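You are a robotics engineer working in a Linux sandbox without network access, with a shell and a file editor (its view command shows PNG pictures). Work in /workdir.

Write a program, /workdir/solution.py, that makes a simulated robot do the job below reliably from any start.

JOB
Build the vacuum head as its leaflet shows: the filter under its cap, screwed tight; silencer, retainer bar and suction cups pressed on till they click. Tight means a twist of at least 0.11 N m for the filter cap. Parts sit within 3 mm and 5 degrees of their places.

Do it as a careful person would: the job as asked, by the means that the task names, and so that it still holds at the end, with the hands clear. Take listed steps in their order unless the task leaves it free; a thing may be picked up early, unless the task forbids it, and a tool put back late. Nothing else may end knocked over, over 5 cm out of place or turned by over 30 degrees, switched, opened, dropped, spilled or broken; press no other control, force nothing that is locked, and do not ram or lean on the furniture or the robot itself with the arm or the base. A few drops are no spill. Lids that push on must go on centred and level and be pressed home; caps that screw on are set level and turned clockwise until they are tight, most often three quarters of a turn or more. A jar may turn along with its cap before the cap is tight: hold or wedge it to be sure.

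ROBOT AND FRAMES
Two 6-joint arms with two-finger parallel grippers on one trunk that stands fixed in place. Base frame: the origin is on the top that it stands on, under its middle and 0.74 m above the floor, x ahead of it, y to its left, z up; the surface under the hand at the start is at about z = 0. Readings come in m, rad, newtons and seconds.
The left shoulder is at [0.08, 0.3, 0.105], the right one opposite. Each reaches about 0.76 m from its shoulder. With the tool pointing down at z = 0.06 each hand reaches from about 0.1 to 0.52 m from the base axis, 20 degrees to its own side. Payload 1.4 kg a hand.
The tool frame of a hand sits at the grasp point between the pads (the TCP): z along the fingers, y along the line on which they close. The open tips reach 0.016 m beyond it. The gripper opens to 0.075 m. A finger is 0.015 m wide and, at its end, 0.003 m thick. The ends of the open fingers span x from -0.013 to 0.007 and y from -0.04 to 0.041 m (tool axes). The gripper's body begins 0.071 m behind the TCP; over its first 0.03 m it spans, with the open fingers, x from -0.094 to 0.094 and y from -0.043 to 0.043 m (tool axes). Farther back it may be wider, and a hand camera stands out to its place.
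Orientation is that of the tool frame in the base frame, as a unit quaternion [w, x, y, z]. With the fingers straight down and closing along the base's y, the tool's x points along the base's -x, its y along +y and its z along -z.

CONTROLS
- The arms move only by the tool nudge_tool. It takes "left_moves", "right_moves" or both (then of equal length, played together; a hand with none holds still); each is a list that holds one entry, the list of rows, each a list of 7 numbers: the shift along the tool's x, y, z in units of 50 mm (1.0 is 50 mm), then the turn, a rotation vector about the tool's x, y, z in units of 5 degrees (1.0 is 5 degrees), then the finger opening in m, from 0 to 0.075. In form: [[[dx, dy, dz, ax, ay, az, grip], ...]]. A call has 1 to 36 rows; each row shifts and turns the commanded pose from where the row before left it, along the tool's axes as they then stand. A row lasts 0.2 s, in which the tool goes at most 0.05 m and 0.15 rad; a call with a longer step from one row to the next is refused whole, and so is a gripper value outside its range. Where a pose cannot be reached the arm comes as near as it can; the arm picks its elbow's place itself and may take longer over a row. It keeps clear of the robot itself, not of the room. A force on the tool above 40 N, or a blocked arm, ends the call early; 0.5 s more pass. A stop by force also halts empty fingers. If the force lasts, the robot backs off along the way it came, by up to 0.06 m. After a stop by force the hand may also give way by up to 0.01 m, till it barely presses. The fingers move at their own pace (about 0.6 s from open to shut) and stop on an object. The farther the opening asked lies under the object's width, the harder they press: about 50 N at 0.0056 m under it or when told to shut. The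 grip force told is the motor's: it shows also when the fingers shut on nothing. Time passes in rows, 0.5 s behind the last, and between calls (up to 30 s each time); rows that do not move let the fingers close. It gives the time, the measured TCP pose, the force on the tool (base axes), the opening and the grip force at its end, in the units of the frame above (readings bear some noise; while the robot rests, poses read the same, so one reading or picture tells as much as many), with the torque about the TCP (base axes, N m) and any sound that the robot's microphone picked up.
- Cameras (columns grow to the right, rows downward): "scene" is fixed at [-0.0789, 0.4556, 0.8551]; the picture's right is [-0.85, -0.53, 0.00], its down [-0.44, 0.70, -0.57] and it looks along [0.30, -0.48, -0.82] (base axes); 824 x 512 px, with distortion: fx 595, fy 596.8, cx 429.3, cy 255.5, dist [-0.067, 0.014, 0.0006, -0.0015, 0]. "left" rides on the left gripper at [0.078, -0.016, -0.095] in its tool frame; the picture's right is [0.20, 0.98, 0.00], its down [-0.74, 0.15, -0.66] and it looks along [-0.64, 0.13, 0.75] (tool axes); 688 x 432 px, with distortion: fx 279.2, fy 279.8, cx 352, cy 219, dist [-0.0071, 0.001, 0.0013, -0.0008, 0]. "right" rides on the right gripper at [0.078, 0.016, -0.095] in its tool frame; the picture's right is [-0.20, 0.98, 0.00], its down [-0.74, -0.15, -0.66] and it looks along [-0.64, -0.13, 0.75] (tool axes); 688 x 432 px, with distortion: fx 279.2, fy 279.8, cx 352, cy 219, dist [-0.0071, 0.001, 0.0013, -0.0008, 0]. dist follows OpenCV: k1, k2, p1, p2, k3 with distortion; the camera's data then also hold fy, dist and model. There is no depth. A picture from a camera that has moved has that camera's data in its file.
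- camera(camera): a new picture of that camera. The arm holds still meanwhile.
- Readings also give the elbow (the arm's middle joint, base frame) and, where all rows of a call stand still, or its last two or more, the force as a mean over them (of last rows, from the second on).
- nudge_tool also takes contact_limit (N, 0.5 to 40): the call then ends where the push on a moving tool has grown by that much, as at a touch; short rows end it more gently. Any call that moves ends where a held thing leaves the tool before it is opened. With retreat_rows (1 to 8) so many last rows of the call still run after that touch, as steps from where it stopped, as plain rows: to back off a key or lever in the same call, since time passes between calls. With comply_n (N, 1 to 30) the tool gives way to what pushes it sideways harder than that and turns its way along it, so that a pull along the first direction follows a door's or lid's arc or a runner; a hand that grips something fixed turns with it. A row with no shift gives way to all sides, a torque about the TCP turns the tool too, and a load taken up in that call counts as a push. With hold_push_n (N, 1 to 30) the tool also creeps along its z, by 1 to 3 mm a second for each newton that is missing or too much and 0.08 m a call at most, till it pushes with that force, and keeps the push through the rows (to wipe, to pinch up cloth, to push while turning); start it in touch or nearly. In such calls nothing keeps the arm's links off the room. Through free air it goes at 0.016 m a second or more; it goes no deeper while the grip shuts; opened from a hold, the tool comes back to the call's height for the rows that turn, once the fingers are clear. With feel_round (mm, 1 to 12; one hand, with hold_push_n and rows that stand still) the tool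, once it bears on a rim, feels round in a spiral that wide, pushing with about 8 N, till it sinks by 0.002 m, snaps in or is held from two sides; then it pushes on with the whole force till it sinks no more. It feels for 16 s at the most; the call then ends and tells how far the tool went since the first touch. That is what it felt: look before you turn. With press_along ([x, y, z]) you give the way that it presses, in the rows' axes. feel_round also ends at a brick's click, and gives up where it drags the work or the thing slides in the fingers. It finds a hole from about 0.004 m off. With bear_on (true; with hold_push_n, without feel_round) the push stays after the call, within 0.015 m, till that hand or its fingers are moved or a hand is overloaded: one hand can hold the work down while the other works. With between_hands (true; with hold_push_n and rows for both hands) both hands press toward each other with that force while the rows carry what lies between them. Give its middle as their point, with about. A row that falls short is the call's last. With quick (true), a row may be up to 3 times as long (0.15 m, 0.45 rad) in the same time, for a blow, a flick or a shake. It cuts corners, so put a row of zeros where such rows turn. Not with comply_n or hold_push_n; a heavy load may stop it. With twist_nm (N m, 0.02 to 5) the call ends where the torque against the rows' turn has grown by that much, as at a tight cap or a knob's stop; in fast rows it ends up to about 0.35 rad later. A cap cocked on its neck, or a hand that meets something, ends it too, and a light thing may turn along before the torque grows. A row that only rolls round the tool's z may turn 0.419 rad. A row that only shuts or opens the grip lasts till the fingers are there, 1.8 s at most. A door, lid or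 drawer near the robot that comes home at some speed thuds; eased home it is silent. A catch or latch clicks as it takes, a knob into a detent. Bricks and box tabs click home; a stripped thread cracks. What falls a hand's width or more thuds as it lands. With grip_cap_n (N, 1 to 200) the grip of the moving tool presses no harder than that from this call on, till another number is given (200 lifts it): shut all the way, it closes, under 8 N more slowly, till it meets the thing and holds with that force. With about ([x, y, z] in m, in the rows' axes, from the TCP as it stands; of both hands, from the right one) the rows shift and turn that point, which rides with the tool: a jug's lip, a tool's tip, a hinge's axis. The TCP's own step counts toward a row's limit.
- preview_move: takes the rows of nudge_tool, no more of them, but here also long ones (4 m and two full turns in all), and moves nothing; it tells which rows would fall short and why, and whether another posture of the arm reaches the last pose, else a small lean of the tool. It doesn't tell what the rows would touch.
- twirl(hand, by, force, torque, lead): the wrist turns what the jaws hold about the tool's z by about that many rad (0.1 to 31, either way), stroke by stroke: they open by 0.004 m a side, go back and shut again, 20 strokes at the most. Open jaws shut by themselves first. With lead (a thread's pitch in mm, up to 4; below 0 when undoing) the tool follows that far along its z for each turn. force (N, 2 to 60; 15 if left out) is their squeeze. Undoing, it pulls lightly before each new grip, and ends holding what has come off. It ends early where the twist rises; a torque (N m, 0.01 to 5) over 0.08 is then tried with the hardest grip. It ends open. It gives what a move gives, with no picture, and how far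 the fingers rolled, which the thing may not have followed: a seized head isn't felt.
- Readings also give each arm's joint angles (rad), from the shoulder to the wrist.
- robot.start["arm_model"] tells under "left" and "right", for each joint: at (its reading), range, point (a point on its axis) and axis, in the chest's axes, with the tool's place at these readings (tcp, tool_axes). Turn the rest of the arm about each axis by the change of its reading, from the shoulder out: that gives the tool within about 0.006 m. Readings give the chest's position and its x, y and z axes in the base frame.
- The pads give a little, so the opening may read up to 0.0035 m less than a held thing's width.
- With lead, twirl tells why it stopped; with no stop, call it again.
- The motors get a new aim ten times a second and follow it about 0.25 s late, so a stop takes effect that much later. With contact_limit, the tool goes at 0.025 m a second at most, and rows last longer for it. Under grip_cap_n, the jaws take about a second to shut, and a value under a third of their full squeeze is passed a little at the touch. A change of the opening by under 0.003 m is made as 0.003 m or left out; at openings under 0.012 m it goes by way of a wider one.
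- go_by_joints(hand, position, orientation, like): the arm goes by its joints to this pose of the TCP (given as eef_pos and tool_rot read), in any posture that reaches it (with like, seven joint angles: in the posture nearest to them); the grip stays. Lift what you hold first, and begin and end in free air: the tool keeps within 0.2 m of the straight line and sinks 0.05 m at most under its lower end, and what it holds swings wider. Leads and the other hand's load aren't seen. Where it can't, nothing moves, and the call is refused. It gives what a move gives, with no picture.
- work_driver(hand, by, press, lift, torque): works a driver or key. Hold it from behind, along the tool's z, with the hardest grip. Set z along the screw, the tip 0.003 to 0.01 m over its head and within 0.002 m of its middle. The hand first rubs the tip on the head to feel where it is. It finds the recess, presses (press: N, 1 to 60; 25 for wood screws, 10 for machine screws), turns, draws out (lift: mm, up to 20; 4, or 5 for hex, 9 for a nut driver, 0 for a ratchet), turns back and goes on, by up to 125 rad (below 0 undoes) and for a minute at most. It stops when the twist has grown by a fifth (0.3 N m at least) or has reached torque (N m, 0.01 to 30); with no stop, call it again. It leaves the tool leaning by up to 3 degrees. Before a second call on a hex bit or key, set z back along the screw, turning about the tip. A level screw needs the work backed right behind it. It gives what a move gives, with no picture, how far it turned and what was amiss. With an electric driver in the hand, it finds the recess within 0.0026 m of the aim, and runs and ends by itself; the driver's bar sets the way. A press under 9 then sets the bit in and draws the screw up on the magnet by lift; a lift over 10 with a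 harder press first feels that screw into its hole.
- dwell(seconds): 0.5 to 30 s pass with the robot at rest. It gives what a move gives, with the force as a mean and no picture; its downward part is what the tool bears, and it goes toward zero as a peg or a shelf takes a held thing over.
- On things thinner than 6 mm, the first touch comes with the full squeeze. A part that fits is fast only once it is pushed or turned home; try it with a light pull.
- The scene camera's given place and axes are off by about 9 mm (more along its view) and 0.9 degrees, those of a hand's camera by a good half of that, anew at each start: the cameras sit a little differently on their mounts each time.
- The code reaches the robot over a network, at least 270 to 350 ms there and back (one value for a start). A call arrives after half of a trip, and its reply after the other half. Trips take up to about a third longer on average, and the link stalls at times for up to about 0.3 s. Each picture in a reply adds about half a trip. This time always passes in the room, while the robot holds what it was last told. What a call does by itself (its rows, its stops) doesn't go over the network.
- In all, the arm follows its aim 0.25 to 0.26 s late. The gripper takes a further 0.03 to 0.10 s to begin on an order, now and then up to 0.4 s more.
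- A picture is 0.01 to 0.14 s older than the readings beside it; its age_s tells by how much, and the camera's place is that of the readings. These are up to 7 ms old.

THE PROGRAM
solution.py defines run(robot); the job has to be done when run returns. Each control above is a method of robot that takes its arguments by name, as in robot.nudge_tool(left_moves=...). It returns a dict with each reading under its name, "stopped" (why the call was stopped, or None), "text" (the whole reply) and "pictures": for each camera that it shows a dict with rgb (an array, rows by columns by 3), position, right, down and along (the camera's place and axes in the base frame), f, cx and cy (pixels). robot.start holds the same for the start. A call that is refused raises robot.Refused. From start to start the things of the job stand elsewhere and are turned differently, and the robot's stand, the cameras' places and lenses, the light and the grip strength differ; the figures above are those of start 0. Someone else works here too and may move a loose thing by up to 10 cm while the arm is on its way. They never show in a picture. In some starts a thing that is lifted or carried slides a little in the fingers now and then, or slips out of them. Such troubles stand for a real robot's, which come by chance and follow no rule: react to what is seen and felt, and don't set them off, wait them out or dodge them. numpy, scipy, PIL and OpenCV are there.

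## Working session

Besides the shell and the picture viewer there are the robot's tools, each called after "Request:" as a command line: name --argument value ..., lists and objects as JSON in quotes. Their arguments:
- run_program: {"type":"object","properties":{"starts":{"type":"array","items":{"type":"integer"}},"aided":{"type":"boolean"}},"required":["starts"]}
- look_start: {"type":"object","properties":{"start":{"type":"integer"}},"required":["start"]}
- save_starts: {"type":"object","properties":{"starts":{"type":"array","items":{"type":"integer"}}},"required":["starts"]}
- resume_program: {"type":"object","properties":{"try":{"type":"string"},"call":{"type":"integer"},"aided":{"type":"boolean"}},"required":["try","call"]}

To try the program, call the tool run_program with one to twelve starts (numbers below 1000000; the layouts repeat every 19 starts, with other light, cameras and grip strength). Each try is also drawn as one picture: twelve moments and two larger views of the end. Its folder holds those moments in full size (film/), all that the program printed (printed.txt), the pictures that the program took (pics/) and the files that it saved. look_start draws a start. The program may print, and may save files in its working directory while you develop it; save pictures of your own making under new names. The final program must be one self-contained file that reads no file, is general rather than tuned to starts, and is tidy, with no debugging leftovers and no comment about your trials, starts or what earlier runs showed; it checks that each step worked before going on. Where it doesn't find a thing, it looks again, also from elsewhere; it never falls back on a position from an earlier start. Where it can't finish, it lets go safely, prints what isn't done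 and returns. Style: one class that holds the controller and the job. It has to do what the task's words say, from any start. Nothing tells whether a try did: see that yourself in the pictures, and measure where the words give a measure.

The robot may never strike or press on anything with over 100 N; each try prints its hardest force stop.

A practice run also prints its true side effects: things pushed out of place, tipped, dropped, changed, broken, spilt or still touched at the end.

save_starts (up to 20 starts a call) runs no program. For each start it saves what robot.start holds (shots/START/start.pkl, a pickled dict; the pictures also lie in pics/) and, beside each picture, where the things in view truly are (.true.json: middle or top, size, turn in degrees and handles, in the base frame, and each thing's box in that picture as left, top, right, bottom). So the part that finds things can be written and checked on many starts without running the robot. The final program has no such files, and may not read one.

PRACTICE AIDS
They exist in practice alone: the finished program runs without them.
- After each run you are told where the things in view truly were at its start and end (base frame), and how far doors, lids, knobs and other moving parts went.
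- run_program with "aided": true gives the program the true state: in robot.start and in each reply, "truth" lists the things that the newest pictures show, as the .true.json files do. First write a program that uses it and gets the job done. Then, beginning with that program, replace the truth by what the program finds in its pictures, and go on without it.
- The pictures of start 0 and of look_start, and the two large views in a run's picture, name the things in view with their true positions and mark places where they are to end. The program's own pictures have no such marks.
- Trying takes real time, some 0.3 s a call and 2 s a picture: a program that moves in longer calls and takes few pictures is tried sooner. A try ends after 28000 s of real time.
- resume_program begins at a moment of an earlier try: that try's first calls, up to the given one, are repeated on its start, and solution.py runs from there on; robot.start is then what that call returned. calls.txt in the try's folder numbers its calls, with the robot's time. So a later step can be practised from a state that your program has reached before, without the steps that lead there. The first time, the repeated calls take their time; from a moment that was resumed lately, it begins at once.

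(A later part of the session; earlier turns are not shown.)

```bash
cd /workdir && cat src/r_carry.py src/s_job.py
```

```text
    # ------------------------------------------------------------ picking and carrying

    def go(self, hand, goal, onward=()):
        """Travels to a pose, with the other hand out of the way if need be, and checks the load."""
        other = OTHER[hand]
        arrived = self.travel(hand, goal, onward)
        if not arrived and not self.reading["stopped"] and not self.held[other] and self.park(other):
            arrived = self.travel(hand, goal, onward)
        if not arrived and not self.reading["stopped"]:
            self.barred[hand].append(goal)
        self.check_hold(hand)
        require(arrived, "the way is blocked")

    def check_hold(self, hand):
        part = self.held[hand]
        if part and self.reading["stopped"]:
            self.set_grip(hand, 0.0)
        if part and self.opening(hand) < 0.004:
            self.held[hand] = None
            self.forget(part)
            require(False, "it slipped out of the fingers")

    def take(self, hand, part, tool, grasp, width):
        """Feels its way to a pose and takes over a part that it has in that grasp there; else backs off."""
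        opening = self.grip[hand]
        self.slide(hand, tool @ shift(z=-0.02), 0.02, rest=0)
        stopped = self.slide(hand, tool, 0.006, contact_limit=7)
        if not stopped or np.linalg.norm((self.felt_tool(hand) - tool)[:3, 3]) < 0.003:
            self.set_grip(hand, 0.0, part.kind.squeeze)
            if 0.45 * width < self.opening(hand) < width + (0.0015 if part.hand else 0.006):
                part.hand, part.pose, part.width = hand, inverse(grasp), width
                self.held[hand] = part
                return True
        self.back_off(hand, opening)
        return False

    def back_off(self, hand, opening):
        """Opens the fingers and draws them back along their length."""
        self.set_grip(hand, opening)
        self.held[hand] = None
        self.slide(hand, self.tool(hand) @ shift(z=-STAND_OFF), rest=0)

    def pick(self, part, hand, grasp, width, room):
        self.park(OTHER[hand])
        self.set_grip(hand, width + room)
        self.go(hand, part.pose @ grasp @ shift(z=-STAND_OFF), [part.pose @ grasp])
        fit = fit_part([self.part_view(self.photograph(hand), part)], part.kind, part.pose, np.eye(4),
                       [0.003, 0.003, 0.001, 0.02, 0.02, 0.05], 0.0001)
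        if fit.quality > 0.6:
            part.pose = fit.pose
        if fit.quality < 0.4 or not self.take(hand, part, part.pose @ grasp, grasp, width):
            self.blanks.append(middle_of(part.kind, part.pose))
            self.forget(part)
            require(False, "it is no longer there" if fit.quality < 0.4 else "the fingers did not get hold of it")
        self.slide(hand, shift(z=0.03) @ self.tool(hand), 0.01)
        self.check_hold(hand)

    def hand_over(self, part, step):
        giver, taker = part.hand, OTHER[part.hand]
        self.park(taker)
        for _, (place, grasp, width) in zip(range(4), self.handover_choices(part, step)):
            self.go(giver, place)
            self.set_grip(taker, width + PICK_ROOM)
            tool = self.part_pose(part) @ grasp
            if self.travel(taker, tool @ shift(z=-STAND_OFF), [tool]):
                break
        else:
            require(False, "there is no way to hand it over")
        views, expected = [self.photograph(giver), self.photograph(taker)], self.part_pose(part)
        self.check_hold(giver)
        require(self.fit_held(part, views, 0.0007), "it does not show in the fingers")
        pose = views[0].tool @ part.pose
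        fit = fit_part([self.part_view(views[1], part)], part.kind, pose, pose, [0.0012] * 3 + [0.01] * 3, 0.0001)
        pose = fit.pose if fit.quality > 0.4 else pose
        require(np.linalg.norm((pose @ grasp - expected @ grasp)[:3, 3]) < 0.006, "it has slid in the fingers")
        require(self.take(taker, part, pose @ grasp, grasp, width), "the other hand did not get hold of it")
        self.back_off(giver, self.opening(giver) + PICK_ROOM)
        self.check_hold(taker)

    def set_down(self, part):
        """Lowers a held part onto a free spot of the table, in as steady an attitude as it can, and lets go."""
        hand, bench, count = part.hand, self.obstacles(), 3000
        self.park(OTHER[hand])
        spots = np.c_[self.random.uniform([0.18, -0.4], [0.4, 0.4], (count, 2)), np.full(count, 0.004)]
        points = np.c_[spots, np.zeros(count)][:, None]
        room = np.minimum(solid_gap(points, bench.solids[1:]), ball_gap(points, bench.balls)) - part.kind.radius
        tools = (shift(*spots.T) @ turn("z", self.random.uniform(-np.pi, np.pi, count))
                 @ turn("y", np.pi + self.random.uniform(-0.5, 0.5, count)))
        load = move_balls(tools, self.load_balls(hand))
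        lowest = np.minimum((load[..., 2] - load[..., 3]).min(1), tools[:, 2, 3] - FINGERTIP - 0.003)
        tools = shift(z=-lowest) @ tools
        upright = np.abs((tools @ part.pose)[:, 2, 2])
        scores = (np.minimum(room, 0.05) / 0.03 - np.minimum(np.arccos(upright), np.arcsin(upright) + 0.1)
                  - 2 * np.linalg.norm(spots[:, :2] - [0.3, self.tool(hand)[1, 3]], axis=1))
        scores[self.slack(hand, np.array([tools, shift(z=0.05) @ tools])).min(0) < 0.03] = -np.inf
        for k in np.argsort(-scores)[:40]:
            if (np.isfinite(scores[k]) and self.clearance(hand, tools[[k]], part.width + PICK_ROOM, bench)[0] > 0.002
                    and self.travel(hand, shift(z=0.05) @ tools[k], tools[[k]])):
                self.slide(hand, tools[k], 0.006, contact_limit=4)
                self.back_off(hand, self.opening(hand) + PICK_ROOM)
                return self.forget(part)
            self.check_hold(hand)
        require(False, "there is nowhere to put it down")

    def make_room(self, part):
        """Takes a loose neighbour that is in the way of a part to a free spot."""
        neighbours = [other for other in self.parts if other is not part and not other.mounted
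                      and np.linalg.norm(other.pose[:3, 3] - part.pose[:3, 3]) < 0.12]
        for other in sorted(neighbours, key=lambda other: np.linalg.norm(other.pose[:3, 3] - part.pose[:3, 3])):
            choice = self.choose_pick([other])
            if choice:
                self.pick(*choice)
                return self.set_down(other)
        self.outdated = True
        require(False, "no hand can get at it")

    def fetch(self, step):
        """Gets a part for the step into a hand that can seat it; gives the part and the tool's pose at the seat."""
        for _ in range(6):
            part = self.in_hand
            if part and part.kind is step.kind:
                tools, scores = self.seating_scores(part.hand, part, step, self.present_grasp(part))
                if np.isfinite(scores.max()):
                    return part, tools[scores.argmax(), 0]
                self.hand_over(part, step)
            elif part:
                self.set_down(part)
            else:
                parts = self.loose_parts(step.kind)
                choice = self.choose_pick(parts, step)
                if choice:
                    self.pick(*choice)
                else:
                    self.make_room(parts[0])
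        require(False, "no hand can bring it to its place")

    # ------------------------------------------------------------ seating

    def insert(self, part, step, tool):
        """Lowers a held part onto its mate till it rests there, and pushes it home if it is of a kind that snaps."""
        hand, watcher = part.hand, OTHER[part.hand]
        self.park(watcher)
        above, depth = shift(z=step.rise) @ tool, step.entry + HOVER
        self.go(hand, above, [tool])
        self.set_grip(watcher, FULL_OPENING)
        hands = [hand] + [watcher] * self.watch(watcher, part, [above, tool, tool @ shift(z=-STAND_OFF)])
        part.fast = False
        for attempt in range(12):
            aside = step.play * np.sqrt(attempt) * np.array([np.cos(2.4 * attempt), np.sin(2.4 * attempt)])
            pose = self.line_up(part, shift(*aside, depth) @ self.body @ step.seat, depth, hands)
            start = self.tool(hand)
            caught = self.lower(hand, pose[2, 3] - step.seat[2, 3] - step.rest) < step.caught
            if caught and step.snaps and not part.fast:
                self.push(part)
                caught = part.fast or self.see_held(part, hands)[2, 3] < step.seat[2, 3] + 0.003
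            if caught or part.fast:
                return
            self.slide(hand, start, 0.005)
            self.keep_step(hand)
        require(False, "it does not go into its place")

    def lower(self, hand, depth):
        """Lowers the hand in short stages till its load bears on something; gives what is left of the depth."""
        start, felt, unloaded = self.tool(hand), self.felt_tool(hand)[2, 3], self.force(hand)[2]
        for stage in np.arange(0.003, depth + 0.006, 0.003):
            self.slide(hand, shift(z=-stage) @ start, 0.002, rest=2)
            sunk = felt - self.felt_tool(hand)[2, 3]
            if stage - sunk > 0.003 or self.force(hand)[2] > unloaded + (5 if depth - sunk > 0.003 else 2.5):
                return depth - sunk
        return 0.0

    def push(self, part):
        """Pushes a held part straight down, harder and harder, till it snaps home; then eases off where it is."""
        hand = part.hand
        self.set_grip(hand, 0.0, 1.5 * part.kind.squeeze)
        start, felt = self.command[hand], self.felt_tool(hand)[2, 3]
        joints = arm_joints(hand, start)[0]
        nudged = arm_frames(hand, joints + 1e-5 * np.eye(6))[-1]
        lever = (nudged @ part.pose - start @ part.pose)[:, 2, 3] / 1e-5
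        sunk = 0.0
        for target in arm_frames(hand, joints - np.outer(range(6, 50, 4), lever / JOINT_STIFFNESS))[-1]:
            if (part.fast or sunk > 0.0085 or self.force(hand)[2] > 30 or arm_joints(hand, target)[1] < -0.03
                    or not self.allowed(hand, self.corrected(hand, target[None]))):
                break
            stopped = self.send(hand, np.array([*between(self.command[hand], target, 2), target, target]))
            sunk = felt - self.felt_tool(hand)[2, 3]
            if stopped:
                break
        eased = shift(z=-np.clip(sunk - 0.0015, 0, 0.012)) @ start
        self.send(hand, np.array([*between(self.command[hand], eased, 8), eased, eased]))

    def regrip(self, part):
        """Takes a fresh hold, from above, of a part that rests on its mate, and sets it upright."""
        pose, grasps = self.part_pose(part), part.kind.grasps
        choices = [(hand, *self.grasp_scores(hand, part, pose, 0.0, RELEASE_ROOM)) for hand in SIDE]
        choices = [(hand, tools, scores - 3 * tools[..., 2, 2] + self.random.uniform(0, 0.3, scores.shape))
                   for hand, tools, scores in choices]
        hand, tools, scores = max(choices, key=lambda choice: choice[2].max())
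        require(np.isfinite(scores.max()), "no hand can take hold of it")
        best = np.unravel_index(scores.argmax(), scores.shape)
        tool, width = tools[best], grasps.widths[best[1]]
        self.park(OTHER[hand])
        self.set_grip(hand, width + RELEASE_ROOM)
        self.go(hand, tool @ shift(z=-STAND_OFF), [tool])
        error = shift(*(self.tool(hand) - self.anchored_views([hand])[0].tool)[:3, 3])
        require(self.take(hand, part, error @ tool, inverse(pose) @ tool, width), "the fingers did not get hold of it")
        self.slide(hand, righted(pose, UP) @ inverse(pose) @ self.tool(hand), 0.003)

    def let_go(self, part, step):
        """Leaves a held part on its seat."""
        self.back_off(part.hand, max(self.opening(part.hand), part.width) + RELEASE_ROOM)
        part.hand, part.mounted, part.step = None, True, step
        part.pose = shift(z=0.0 if part.fast else step.rest) @ step.seat

    def choose_stroke(self, cap, opening):
        """The hand that can turn the cap farthest in one go, and its poses in steps of 5 degrees."""
        collar, strokes = self.body @ shift(*COLLAR, 0.098), []
        for hand, tilt in product(SIDE, range(-30, 31, 10)):
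            tools = (collar @ turn("z", np.arange(720, 0, -5) * DEG) @ hand_pose((0, 0, 0), 0.0, tilt * DEG)
                     @ shift(0.001, 0, -0.003))
            free = self.slack(hand, np.array([tools, tools @ shift(z=-STAND_OFF)])).min(0) > 0.02
            free[free] = self.clearance(hand, tools[free], opening, self.obstacles([cap])) > 0.006
            runs = np.flatnonzero(np.diff(np.r_[0, free, 0])).reshape(-1, 2)
            strokes += [(min(end - first, 36) - abs(tilt) / 5, hand, tools[first:end][:42])
                        for first, end in runs if end - first > 4]
        require(strokes, "no hand can turn it")
        return max(strokes, key=lambda choice: choice[0])[1:]

    def screw_on(self, cap):
        """Turns the cap clockwise, stroke by stroke, till it resists, and tightens it; tells whether it got tight."""
        opening = 2 * CAP.radius + PICK_ROOM
        hand, stroke = self.choose_stroke(cap, opening)
        self.park(OTHER[hand])
        self.set_grip(hand, opening)
        self.go(hand, stroke[0] @ shift(z=-STAND_OFF), stroke[::3])
        stroke = shift(*(self.tool(hand) - self.anchored_views([hand])[0].tool)[:3, 3]) @ stroke
        resisted = tight = False
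        for strokes in range(20):
            self.slide(hand, stroke[0], 0.006)
            self.set_grip(hand, 0.0, CAP.squeeze + strokes // 2)
            if not CAP.radius < self.opening(hand) < 2 * CAP.radius + 0.004:
                break
            tight = resisted and self.tighten(hand, stroke)
            if tight:
                break
            resisted = not resisted and self.follow(hand, stroke, 0.016, twist_nm=0.17)
            reached = np.linalg.norm(stroke - self.tool(hand), axis=(1, 2)).argmin()
            self.set_grip(hand, opening)
            stroke = shift(z=-0.001 * reached / 72) @ stroke
            self.follow(hand, stroke[reached::-1], 0.022)
            self.keep_step(hand)
        self.back_off(hand, opening)
        return tight

    def tighten(self, hand, stroke):
        """Creeps on till the cap bears the full twist, as a stop by torque would jerk it loose again."""
        twists = [0.0]
        for tool in between(stroke[0], stroke[4], 28):
            self.slide(hand, tool, rest=2)
            twists.append(self.reading[hand + "_ft_torque"][2])
            if np.mean(twists[-2:]) > CAP_TWIST:
                return True
        return False

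    def see_seated(self, part, step, views):
        """The pose on the body in which the views show a part at or over its seat; None if they don't."""
        seat, seen = self.body @ step.seat, [self.part_view(view, part) for view in views]
        sways, most = ((0.02, 0.1), 25 * DEG) if part.kind is CUP else ((0.02,), 6 * DEG)
        fit = max((fit_outline(seen, part.kind.outline, seat, [0.0006, 0.0006, 0.003, sway, sway, 0.01],
                               (5, 4, 3, 2, 2), shift(z=rise) @ seat, wobbles(views))
                   for rise, sway in product(np.arange(0, step.entry, 0.005), sways)), key=lambda fit: fit.quality)
        if fit.quality < 0.45 or angle_between(fit.pose[:3, 2], UP) > most:
            return None
        return inverse(self.body) @ fit.pose

    def check_seat(self, part, step):
        """Gives how far above its seat a part stands; gives it up for lost if two good looks don't show it there."""
        misses = 0
        for look in range(3):
            near = [hand for hand in SIDE if np.linalg.norm((self.tool(hand) - self.part_pose(part))[:3, 3]) < 0.25]
            views = self.anchored_views([hand for hand in SIDE if (hand in near and look == 0)
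                                         or self.watch(hand, part, [self.tool(OTHER[hand])]) or hand in near])
            pose = self.see_seated(part, step, views)
            if pose is not None:
                offset = pose[2, 3] - step.seat[2, 3]
                as_expected = pose[2, 3] < part.pose[2, 3] + 0.0025 and not crooked(pose)
                if as_expected or look > 0 and offset < step.rest + 0.005:
                    part.pose = pose if crooked(pose) else shift(z=max(offset, 0.0)) @ step.seat
                    return offset
            misses += any(view.anchored for view in views)
            if misses == 2:
                self.forget(part)
                break
        self.outdated = True
        require(False, "it does not show in its place")

    # ------------------------------------------------------------ the job

    def mount_part(self, step):
        """Does what is still to do of a step."""
        if self.outdated:
            self.survey()
        part = next((part for part in self.parts if part.step is step), None)
        if not part:
            part, tool = self.fetch(step)
            self.insert(part, step, tool)
            self.let_go(part, step)
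        part.fast &= self.check_seat(part, step) < 0.003
        if step.snaps and (not part.fast or crooked(part.pose)):
            self.regrip(part)
            self.push(part)
            self.let_go(part, step)
            part.fast |= self.check_seat(part, step) < step.rest / 2
            require(part.fast, "it has not clicked home")
            require(not crooked(part.pose), "it stands crooked")
        if step.kind is CAP:
            require(self.screw_on(part), "it is not tight")
            require(self.check_seat(part, step) < 0.003, "it has not screwed down")
        part.pose = step.seat

    def carry_out(self, step):
        """Tries a step again and again; tells whether it got done."""
        fumbles = 0
        for self.setbacks in range(ATTEMPTS):
            if self.setbacks % 5 == 0:
                self.barred = {hand: [] for hand in SIDE}
            try:
                if fumbles >= 3:
                    self.set_down(self.in_hand)
                self.mount_part(step)
                return True
            except (RuntimeError, ValueError, self.robot.Refused) as setback:
                print(f"{step.kind.name}: {setback}")
                fumbles = fumbles + 1 if self.in_hand else 0
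        return False

    def build(self):
        """Builds the vacuum head, makes sure that all cups are still on, clears the hands and tells what is undone."""
        for hand in SIDE:
            self.slide(hand, hand_pose((0.34, 0.3 * SIDE[hand], 0.15), 0.0, 5 * DEG), 0.03)
        undone = list(dropwhile(self.carry_out, STEPS)) or [
            step for step in STEPS if step.kind is CUP and not self.carry_out(step)]
        with suppress(RuntimeError, self.robot.Refused):
            if self.in_hand:
                self.set_down(self.in_hand)
        for hand in SIDE:
            self.park(hand)
        print("Not done: " + ", ".join(step.kind.name for step in undone) if undone else "The vacuum head is built.")


def run(robot):
    VacuumHeadBuilder(robot).build()
```

```bash
cd /workdir && cat tr.py harness.py dev.py lg.sh ed.py
```

```text
"""dev tracing subclass"""
from exp import *
import functools, time
def fmt(x):
    if isinstance(x,Record): return getattr(getattr(x,'kind',x),'name','R')
    if isinstance(x,np.ndarray): return 'T%s'%(x[:3,3]*1000).round().astype(int) if x.shape==(4,4) else 'A%s'%(x.shape,)
    if isinstance(x,float): return '%.4f'%x
    if isinstance(x,tuple): return '('+','.join(fmt(y) for y in x)+')'
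    if isinstance(x,list): return 'L%d'%len(x)
    return str(x)[:60]
BUDGET=1500
class Traced(Dev):
    depth=0
    def log(s,*a): say('  '*s.depth+' '.join(str(x) for x in a))
    def take_reply(s,r):
        if s.robot.calls>BUDGET: raise KeyError('call budget')
        h=[l for l in r['text'].splitlines() if l.startswith('heard') or 'reach' in l or 'leant' in l]
        if h or r['stopped']: s.log('#%d'%s.robot.calls,'!!',h,r['stopped'])
        return super().take_reply(r)
    def true_rel(s,part):
        T=s.robot.truth
        if not T: return ''
        bt=[t for t in T if t['name']=='vacuum head body']
        if not bt: return ''
        B=inverse(shift(*bt[0]['centre'][:2])@turn('z',bt[0]['yaw']*DEG)); me=apply(inverse(s.body),middle_of(part.kind,s.part_pose(part)))
        c=[(apply(B,t['centre']),t) for t in T if t['name']==NAME[part.kind.name]]
        if not c: return ''
        p,t=min(c,key=lambda c:np.linalg.norm(c[0]-me)); return 'true %s tilt %s'%((p*1000).round(1),t['tilt'])
    def fit_held(s,part,views,wobble):
        old=part.pose; ok=super().fit_held(part,views,wobble); m=lambda P:middle_of(part.kind,P)
        if not ok or np.ndim(wobble)==0 or np.abs(m(part.pose)-m(old)).max()>0.001: s.log('held',len(views),[getattr(v,'anchored','-') for v in views],'d',((m(part.pose)-m(old))*1000).round(1),'ang %.1f'%np.degrees(angle_between(old[:3,2],part.pose[:3,2])),LAST[-1],'at',(m(inverse(s.body)@views[0].tool@part.pose)*1000).round(1),s.true_rel(part))
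        return ok
    def line_up(s,part,goal,depth,hands):
        c=s.robot.calls; s.lining=True; P=super().line_up(part,goal,depth,hands); s.lining=False
        s.log('lined',(s.robot.calls-c)//(1+len(hands)),[v.anchored for v in s.shots[-len(hands):]],LAST[-1],'miss',((P-goal)[:3,3]*1000).round(1),'at',(middle_of(part.kind,inverse(s.body)@P)*1000).round(1),s.true_rel(part)); return P
    def anchor(s,view):
        f=super().anchor(view); d=np.linalg.norm(view.fix[:3,3])
        if not view.anchored or d>0.003: s.log('#%d'%s.robot.calls,'anchor',view.hand,view.anchored,'q%.2f/%d'%(f.quality,f.count),(view.fix[:3,3]*1000).round(1))
        return f
    def see_seated(s,part,step,views):
        o=super().see_seated(part,step,views); n=int(np.ceil(step.entry/0.005))*(1+(part.kind is CUP))
        s.log('seat offset',None if o is None else '%.4f tilt %.1f'%(o[2,3]-step.seat[2,3],np.degrees(angle_between(o[:3,2],UP))),[v.anchored for v in views],'q',LASTO[-n:],s.true_rel(part)); return o
    def take(s,hand,part,tool,grasp,width):
        ok=super().take(hand,part,tool,grasp,width); e=inverse(tool)@s.felt_tool(hand)
        s.log('take',hand,ok,'w %.1f of %.1f'%(s.opening(hand)*1000,width*1000),'N',s.reading[hand+'_gripper_force'],'err',(e[:3,3]*1000).round(1),'tilt %.0f'%np.degrees(angle_between(tool[:3,2],-UP)),'h %.0f'%(tool[2,3]*1000),LAST[-1]); return ok
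    def send(s,hand,targets,**k):
        r=super().send(hand,targets,**k)
        if s.verbose: s.log('#%d'%s.robot.calls,'lag',((s.felt_tool(hand)-s.tool(hand))[:3,3]*1000).round(1),'z %.1f'%(s.felt_tool(hand)[2,3]*1000),'F',s.force(hand).round(1),'Tz',s.reading[hand+'_ft_torque'][2],'w',s.opening(hand))
        return r
    verbose=0
    def carry_out(s,step):
        k=[x is step for x in STEPS].index(True)
        if k<s.first: return True
        s.depth=0; os.path.exists('s%d.pkl'%k) or s.dump('s%d'%k); s.log('=== step',k,step.kind.name,'call',s.robot.calls); return super().carry_out(step)
    first=0
    def map_bench(s,views):
        super().map_bench(views); s.log('map',len(s.boards),len(s.cloth),*[p.kind.name[-3:] for p in s.parts if not p.mounted and not p.hand])
    def allowed(s,hand,poses):
        ok=super().allowed(hand,poses)
        if not ok: s.log('#%d'%s.robot.calls,'PREVIEW',fmt(poses[-1]),s.robot.log[-1][2]['text'][:150])
        return ok
    def travel(s,hand,goal,onward=()):
        ok=super().travel(hand,goal,onward)
        if not ok: s.log('#%d'%s.robot.calls,'no travel',hand,fmt(goal))
        return ok
    def check_hold(s,hand):
        if s.held[hand] and s.opening(hand)<0.004: s.log('#%d'%s.robot.calls,'LOST',hand)
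        super().check_hold(hand)
LAST=['']
_fp=vh.fit_part
def _fit_part(*a,**k):
    f=_fp(*a,**k); LAST.append('q%.2f/%d'%(f.quality,f.count)); del LAST[:-30]; return f
vh.fit_part=_fit_part
LASTO=['']
_fo=vh.fit_outline
def _fit_outline(*a,**k):
    f=_fo(*a,**k); LASTO.append('q%.2f/%d'%(f.quality,f.count)); del LASTO[:-30]; return f
vh.fit_outline=_fit_outline
def traced(name,verbose=0):
    def f(s,*a,**k):
        s.log('#%d t%.0f cpu%.0f'%(s.robot.calls,s.reading['time'],time.process_time()),name,*[fmt(x) for x in a]); s.depth+=1; s.verbose+=verbose
        try:
            r=getattr(super(Traced,s),name)(*a,**k)
            if r is not None and r is not True: s.log('->',fmt(r))
            return r
        except RuntimeError as e: s.log('SETBACK',e); raise
        finally: s.depth-=1; s.verbose-=verbose
    setattr(Traced,name,f)
for n in ('mount_part','pick','hand_over','insert','regrip','set_down','watch','survey','find_body','make_room'): traced(n)
for n in ('lower','push','screw_on','tighten'): traced(n,1)
class Aided(Traced):
    def loose_parts(s,kind):
        return [p for p in s.parts if p.kind is kind and not p.mounted and not p.hand]
def session(robot,src,f,name='s',cls=Aided):
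    robot=Log(robot); b=cls.load(robot,src)
    if not b.parts: b.from_truth(); b.leaflets=np.array([[-0.85,0,0.53,0.85*0.47]])
    for p in b.parts: p.misses=getattr(p,'misses',0)
    try: f(b)
    except Exception: say(traceback.format_exc())
    say('calls',robot.calls); b.dump(name); robot.save()

def full(robot,src=None,last=99,cls=None):
    robot=Log(robot)
    try:
        if src:
            b=Traced.load(robot,src); b.first=int(src.split('/s')[-1]); b.depth=b.verbose=0
            for k,step in enumerate(STEPS[:last+1]):
                if not b.carry_out(step): break
            else:
                if last>=len(STEPS)-1: [b.park(h) for h in SIDE]
        else: b=(cls or Traced)(robot); b.build()
    except Exception: say(traceback.format_exc())
    say('END calls',robot.calls,'t',b.reading['time'],'cpu',time.process_time()); b.dump('end'); robot.save()

class Deaf(Traced):
    def take_reply(s,r):
        p=s.in_hand; f=p.fast if p else 0; r=super().take_reply(r)
        if p: p.fast=f
        return r
    def see_held(s,part,hands):
        P=super().see_held(part,hands)
        if not getattr(s,'lining',0): s.log('SEEN',(middle_of(part.kind,inverse(s.body)@P)*1000).round(1),s.true_rel(part))
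        return P
"""dev subclass with dump / load and truth access"""
import sys; sys.path.insert(0,'/workdir')
from dev import *
from vh import *
import vh
COUNT=[0]
def fill(v):
    if v.rgb is None:
        fs=sorted((f for f in os.listdir(v.path[0]+'/pics') if f.endswith('png') and not f.startswith('000')),key=lambda f:int(f.split('_')[0]))
        f=fs[v.path[1]]; assert v.hand in f
        v.rgb=cv2.GaussianBlur(cv2.imread(v.path[0]+'/pics/'+f)[...,::-1].copy(),(0,0),0.6)
    return v
class Dev(VacuumHeadBuilder):
    def photograph(s,hand):
        v=super().photograph(hand); v.truth=getattr(s.robot,'truth',None); v.call=s.robot.calls
        s.shots=getattr(s,'shots',[]); s.shots.append(v); v.path=(os.getcwd(),COUNT[0]); COUNT[0]+=1
        for o in s.shots[:-6]:
            if o.rgb is not None and not any(o is w for w in s.views): o.rgb=None
        return v
    def dump(s,name):
        d={k:v for k,v in vars(s).items() if k!='robot'}; d['calls']=s.robot.calls
        d['reading']={k:v for k,v in s.reading.items() if k!='pictures'}
        light=lambda v:changed(v,rgb=None) if hasattr(v,'path') else v
        d['views']=[light(v) for v in s.views]; d['shots']=[light(v) for v in getattr(s,'shots',[])]
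        f=open(name+'.pkl','wb'); _P(f).dump(d); f.close()
    @classmethod
    def load(cls,robot,path):
        d=_U(open('/workdir/runs/'+path+'.pkl','rb')).load()
        if robot is None: robot=Record(start=d['reading'],calls=0)
        b=cls(robot); robot.calls=d.pop('calls'); vars(b).update(d)
        for v in b.views+getattr(b,'shots',[]):
            if isinstance(getattr(v,'path',0),str): v.path=(os.path.dirname(os.path.dirname(v.path)),[w.call for w in b.shots].index(v.call))
        for v in b.views: fill(v)
        if hasattr(robot,'r'): b.shots=[]
        return b
    def things(s):
        out={}
        for v in s.views:
            for t in v.truth or []: out[(t['name'],tuple(np.round(t['centre'],3)))]=t
        return list(out.values())
    def frame(s,things=None):
        """true world -> my world"""
        t=[t for t in things or s.things() if t['name']=='vacuum head body'][0]
        return s.body@inverse(shift(*t['centre'][:2])@turn('z',t['yaw']*DEG))
    def from_truth(s):
        F=s.frame(); s.parts=[]; s.boards=[]; s.cloth=[]
        for t in s.things():
            T=F@shift(*t['centre'])@turn('z',t.get('yaw',0)*DEG); n=t['name']
            if n in KINDS:
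                k=KINDS[n]; P=T@turn('x',t['tilt']*DEG)@shift(z=-k.length/2)
                if k.round:
                    vs=[v for v in s.views if inside(v,project(v,T[:3,3]),12) and not hidden(T[None,:3,3],v.pose[:3,3],v.blockers)[0] and np.linalg.norm(v.pose[:3,3]-T[:3,3])<0.33]
                    st=[P] if t['tilt'] in(0,180) else [T@turn('z',a*DEG)@turn('x',t['tilt']*DEG)@shift(z=-k.length/2) for a in range(0,360,15)]
                    P=max((fit_outline(vs[:6],k.outline,p,[.004]*3+[.1,.1,.001],(8,6,4,3,2,2)) for p in st),key=lambda f:f.quality).pose
                    P=axis_pose(P[:3,3],P[:3,2])
                s.parts.append(Record(kind=k,pose=P,hand=None,mounted=False))
            elif 'board' in n: s.boards.append(Record(kind=STEM_BOARD if 'stem' in n else CUP_BOARD,pose=level(T,0)))
            elif 'shirt' in n: s.cloth.append(placed(shift(*T[:2,3]),hull(corners([-.13,.13],[-.095,.095],[0,.025]))))
KINDS={'cup stem':STEM,'air filter':FILTER,'suction cup':CUP,'filter cap':CAP,'silencer':SILENCER,'retainer bar':BAR}
import copyreg
class _P(pickle.Pickler):
    def persistent_id(s,o):
        if isinstance(o,Record):
            for n in ('STEM','FILTER','CUP','CAP','SILENCER','BAR','STEM_BOARD','CUP_BOARD'):
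                if o is getattr(vh,n): return n
            for k,st in enumerate(vh.STEPS):
                if o is st: return 'STEPS%d'%k
class _U(pickle.Unpickler):
    def persistent_load(s,n): return vh.STEPS[int(n[5:])] if n.startswith('STEPS') else getattr(vh,n)
def crop(v,point,half=0.04,size=300):
    c=project(v,np.array(point)); r=int(half*v.focal[0]/np.linalg.norm(v.pose[:3,3]-point))
    im=cv2.getRectSubPix(v.rgb,(2*r,2*r),(float(c[0]),float(c[1])))
    return cv2.resize(im,(size,size),interpolation=cv2.INTER_CUBIC)[::-1,::-1].copy()
def sheet(ims,cols,path,gain=1.0):
    ims=list(ims); ims+=[np.zeros_like(ims[0])]*(-len(ims)%cols)
    im=np.vstack([np.hstack(ims[i:i+cols]) for i in range(0,len(ims),cols)])
    cv2.imwrite(path,np.clip(im[...,::-1]*gain,0,255).astype(np.uint8))
def overlay(v,outline,pose,im=None,reach=2):
    im=v.rgb.copy() if im is None else im
    pts,px,ac,sl,lk=visible_outline(v,outline,pose)
    if len(px):
        off,cl=find_edges(v,px,ac,lk,reach)
        for p,o,c in zip(px,off,cl): cv2.circle(im,tuple(np.rint(p).astype(int)),1,(0,255,0) if c>0 and abs(o)<1.2 else (255,0,0),-1)
    return im
"""development helpers: logging wrapper around robot"""
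import numpy as np, pickle, time, os, sys, traceback
from kin import *
np.set_printoptions(precision=4,suppress=True,linewidth=200)
_out=open('out.txt','a') if os.getcwd().startswith('/workdir/runs') else None
def say(*a): print(*a,file=_out,flush=True)
class Log:
    def __init__(s,robot,calls=0):
        s.r=robot; s.log=[('start',{},s.strip(robot.start))]; s.start=robot.start; s.Refused=robot.Refused; s.last=dict(robot.start); s.calls=calls; s.truth=robot.start.get('truth')
    def strip(s,r):
        r=dict(r); r['pictures']={}
        return r
    def __getattr__(s,name):
        f=getattr(s.r,name)
        def call(**k):
            s.calls+=1
            r=f(**k); s.log.append((name,k,s.strip(r)))
            if 'left_eef_pos' in r: s.last=r
            if r.get('truth'): s.truth=r['truth']
            return r
        return call
    def save(s): pickle.dump(s.log,open('log.pkl','wb'))
def pose(r,h): return np.array(r[h+'_eef_pos']),q2R(r[h+'_tool_rot'])
#!/bin/bash
# short log of a run
grep -v ' lag \[' runs/$1/out.txt | grep -v ' watch ' | grep -v ' lower ' | grep -v ' insert ' | grep -v ' mount_part ' | cut -c1-${2:-170}
"""helper for edits"""
def sub(path,old,new,count=1):
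    s=open('/workdir/'+path).read(); assert s.count(old)>=1,(path,old[:60]); assert count!=1 or s.count(old)==1,('many',path,old[:60])
    open('/workdir/'+path,'w').write(s.replace(old,new))
def span(path,start,end,new):
    s=open('/workdir/'+path).read(); i=s.index(start); j=s.index(end,i+1) if end else len(s)
    open('/workdir/'+path,'w').write(s[:i]+new+s[j:])
```

```bash
cd /workdir && cat t70.py t72.py t74.py t76.py t77.py t73.py; cat build.py
```

```text
from harness import *
b=Dev.load(None,'039_start250/end'); p=[p for p in b.parts if not p.mounted][0]
print(p.pose.round(3))
for hand in SIDE:
    tools=p.pose@CUP.turns[:,None]@CUP.grasps.poses
    st=np.array([tools,tools@shift(z=-STAND_OFF),shift(z=0.03)@tools])
    sl=b.slack(hand,st).min(0); likely=(np.abs(tools[...,2,1])<0.2)&(tools[...,2,2]<-0.2)
    print(hand,'likely',likely.sum(),'slack best',np.sort(sl[likely])[::-1][:8].round(2),(sl[likely]>0.015).sum())
    ok=likely&(sl>-0.05); bench=b.obstacles([p])
    for a,g in np.argwhere(ok):
        T=tools[a,g]; w=CUP.grasps.widths[g]
        print('  w%.0f'%(w*1000),'z',T[:3,2].round(2),'x',T[:3,0].round(2),'slack %.2f'%sl[a,g],'gap',(b.clearance(hand,st[:2,a,g],w+RELEASE_ROOM,bench)*1000).round(0),'table',(b.clearance(hand,st[:1,a,g],w+RELEASE_ROOM,Record(solids=bench.solids[:1],balls=np.array([[0,0,5,0.]])))*1000).round(0)) if np.random.rand()<25/ok.sum() else 0
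"""t72.py RUN step call...: replays fit_held on pairs of views, starting from the true pose guess; draws overlays"""
from harness import *
run,k=sys.argv[1],int(sys.argv[2]); b=Dev.load(None,'%s/s%d'%(run,k)); e=Dev.load(None,run+'/end'); step=STEPS[k]
part=[p for p in b.parts if p.kind is step.kind and not p.mounted][0]
def zoom(v,pose,half=0.04):
    c=project(v,middle_of(part.kind,pose)); r=half*v.focal[0]/np.linalg.norm(v.pose[:3,3]-pose[:3,3]); s=200/r
    M=np.array([[s,0,200-s*c[0]],[0,s,200-s*c[1]]]); im=cv2.warpAffine(np.clip(v.rgb*1.3,0,255).astype(np.uint8),M,(400,400),flags=cv2.INTER_CUBIC)
    pts,px,ac,sl,lk=visible_outline(v,part.kind.outline,pose)
    if len(px):
        off,cl=find_edges(v,px,ac,lk,2)
        for p,o,q in zip(px,off,cl): cv2.circle(im,tuple(np.rint(M@[*p,1]).astype(int)),2,(0,255,0) if q>0 and abs(o)<1.2 else (255,0,0),-1)
    return im[::-1,::-1].copy()
ims=[]
for c in map(int,sys.argv[3:]):
    views=[fill(v) for v in e.shots if v.call in (c,c+1)]; T=views[0].truth
    bt=[t for t in T if t['name']=='vacuum head body'][0]; B=inverse(shift(*bt['centre'][:2])@turn('z',bt['yaw']*DEG))
    t=min((t for t in T if KINDS.get(t['name']) is part.kind),key=lambda t:np.linalg.norm(apply(B,t['centre'])-step.seat[:3,3]-[0,0,0.04]))
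    mid=apply(b.body@B,t['centre']); tool=views[0].tool; part.hand=views[0].hand; sh=[b.part_view(v,part) for v in views]
    print(c,'true tilt',t['tilt'])
    for ang in (-6,0,6):
        P=shift(*mid)@to_pose([0,0,0,*(tool[:3,1]*ang*DEG)])@shift(z=-part.kind.length/2)
        f=fit_part(sh,part.kind,P,tool,[0.003,0.0006,0.003,0.01,0.06,0.01],wobbles(views))
        tl=np.degrees(np.cross(UP,f.pose[:3,2])@tool[:3,:3])
        print('  from',ang,'-> tilt',tl.round(1),'q%.2f/%d'%(f.quality,f.count),'mid err',((middle_of(part.kind,f.pose)-mid)*1000).round(1),'sigma',np.degrees(np.sqrt(np.linalg.inv(f.information+np.diag([1e5,3e6,1e5,1e4,1,1e4]))[4,4])).round(1))
        if ang!=0 or 1: ims.append([zoom(v,f.pose) for v in sh])
sheet([i[0] for i in ims[:3]]+[i[1] for i in ims[:3]],3,'tmp/m.png')
"""body displacement implied by the anchors of view pairs"""
from harness import *
import harness,glob
harness.fill=lambda v:v
for d in sorted(sum((glob.glob('runs/%s*'%r) for r in sys.argv[1:]),[])):
    D=harness._U(open(d+'/end.pkl','rb')).load(); sh=D['shots']; body=D['body_places'][-1]; out=[]
    for v,w in zip(sh,sh[1:]):
        if w.call==v.call+1 and v.hand!=w.hand and v.anchored and w.anchored:
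            m=np.array([to_step(inverse(body)@u.tool@inverse(u.fix)@inverse(u.tool)@body)[[0,1,5]]*[1000,1000,57.3] for u in (v,w)])
            both=np.where(m[0]*m[1]>0,np.sign(m[0])*np.abs(m).min(0),0)
            out.append((v.call,np.hypot(*both[:2]),abs(both[2]),np.hypot(*m.mean(0)[:2]),abs(m.mean(0)[2])))
    o=np.array(out); print(d[5:],len(o),'agreed xy p50/p95/max',np.percentile(o[:,1],[50,95,100]).round(1),'yaw',np.percentile(o[:,2],[50,95,100]).round(2),'| mean xy',np.percentile(o[:,3],[50,95,100]).round(1),'yaw',np.percentile(o[:,4],[50,95,100]).round(2),'at',int(o[o[:,2].argmax(),0]))
    if '250' in d: print(o[(o[:,0]>600)&(o[:,0]<960)].round(1)[::2].tolist())
"""stem fits on the collected pairs"""
from harness import *
import harness
cases=pickle.load(open('tmp/stemcases.pkl','rb')); part_no,parts=int(sys.argv[1]),int(sys.argv[2]); runs=sorted({c[0] for c in cases})[part_no::parts]
res=[]; prof=[]
for run in runs:
    sh=harness._U(open('runs/'+run+'/end.pkl','rb')).load()['shots']
    for k in (3,4,5,6):
        b=Dev.load(None,'%s/s%d'%(run,k+1)); step=STEPS[k]; part=[p for p in b.parts if p.step is step][0]
        for c in [c[2] for c in cases if c[:2]==(run,k)]:
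            views=[fill(v) for v in sh if v.call in (c,c+1)]; T=views[0].truth
            bt=[t for t in T if t['name']=='vacuum head body']
            if not bt: continue
            bt=bt[0]; B=inverse(shift(*bt['centre'][:2])@turn('z',bt['yaw']*DEG))
            t=min((t for t in T if KINDS.get(t['name']) is STEM),key=lambda t:np.linalg.norm(apply(B,t['centre'])-step.seat[:3,3]-[0,0,0.045]))
            mid=apply(b.body@B,t['centre']); tool=views[0].tool; seen=[b.part_view(v,part) for v in views]
            if t['tilt']>8 or np.linalg.norm(mid-tool[:3,3])>0.04: continue
            for ang,dz in ((-3,0.002),(0,0),(3,-0.002)):
                P=shift(*mid+dz*UP)@to_pose([0,0,0,*(tool[:3,1]*ang*DEG)])@shift(z=-STEM.length/2)
                f=fit_part(seen,STEM,P,tool,[0.003,0.0006,0.003,0.01,0.06,0.01],wobbles(views))
                res.append((run,k,c,abs(np.degrees(angle_between(f.pose[:3,2],UP))-t['tilt']),(middle_of(STEM,f.pose)-mid)[2]*1000,f.quality))
                if ang==0 and f.quality>0.75:
                    for v in views:
                        eye=apply(inverse(f.pose),v.pose[:3,3]); zs=np.arange(0,15,0.5)*MM
                        if abs(unit(eye)[2])<0.7 and np.linalg.norm(eye)<0.2:
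                            pts=apply(f.pose,np.c_[np.outer(np.ones(len(zs)),unit(eye[:2])*0.0049),zs]); g=sample(v.rgb,project(v,pts)[None])[0].sum(1); prof.append(g/np.median(g))
            for v in views: v.rgb=None
pickle.dump((res,prof),open('tmp/stemres%s_%d.pkl'%(sys.argv[3],part_no),'wb'))
import pickle,sys,numpy as np
for tag in sys.argv[1:]:
    R=[pickle.load(open('tmp/stemres%s_%d.pkl'%(tag,i),'rb')) for i in (0,1)]; res=R[0][0]+R[1][0]; prof=R[0][1]+R[1][1]
    a=np.array([r[3:] for r in res]); print(tag,len(a),'tilt err p50/90/97',np.percentile(a[:,0],[50,90,97]).round(1),'>2.5:',(a[:,0]>2.5).sum(),'z',np.percentile(a[:,1],[3,50,97]).round(1),'q',np.percentile(a[:,2],[3,10,50]).round(2))
    from collections import Counter; print(Counter((r[0][-3:],r[1]) for r in res if r[3]>2.5).most_common(12))
    if prof: print(len(prof),np.median(prof,0).round(2))
"""pushes: peak force, rest force after easing"""
import re,glob,sys
for kind in ('silencer','retainer bar','suction cup'):
    out=[]
    for f in sorted(sum((glob.glob('runs/%s_*/out.txt'%r) for r in sys.argv[1:]),[])):
        L=open(f).read().splitlines()
        for i,l in enumerate(L):
            if ' push '+kind in l:
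                rows=[]; snap=False
                for m in L[i+1:]:
                    if 'snap' in m: snap=True; continue
                    g=re.search(r'lag \[(.*?)\] z ([\d.]+) F \[(.*?)\]',m)
                    if not g: break
                    rows.append((list(map(float,g[1].split())),float(g[2]),list(map(float,g[3].split()))))
                if len(rows)>1: out.append('%s%s:%.0f/%.0f(l%.0f)'%(f[14:17],'' if snap else 'X',max(r[2][2] for r in rows[:-1]),rows[-1][2][2],rows[-1][0][2]))
    print(kind,' '.join(out[:45]))
import glob
open('/workdir/vh.py','w').write(''.join(open(f).read() for f in sorted(glob.glob('/workdir/src/*.py'))).rstrip()+'\n')
```

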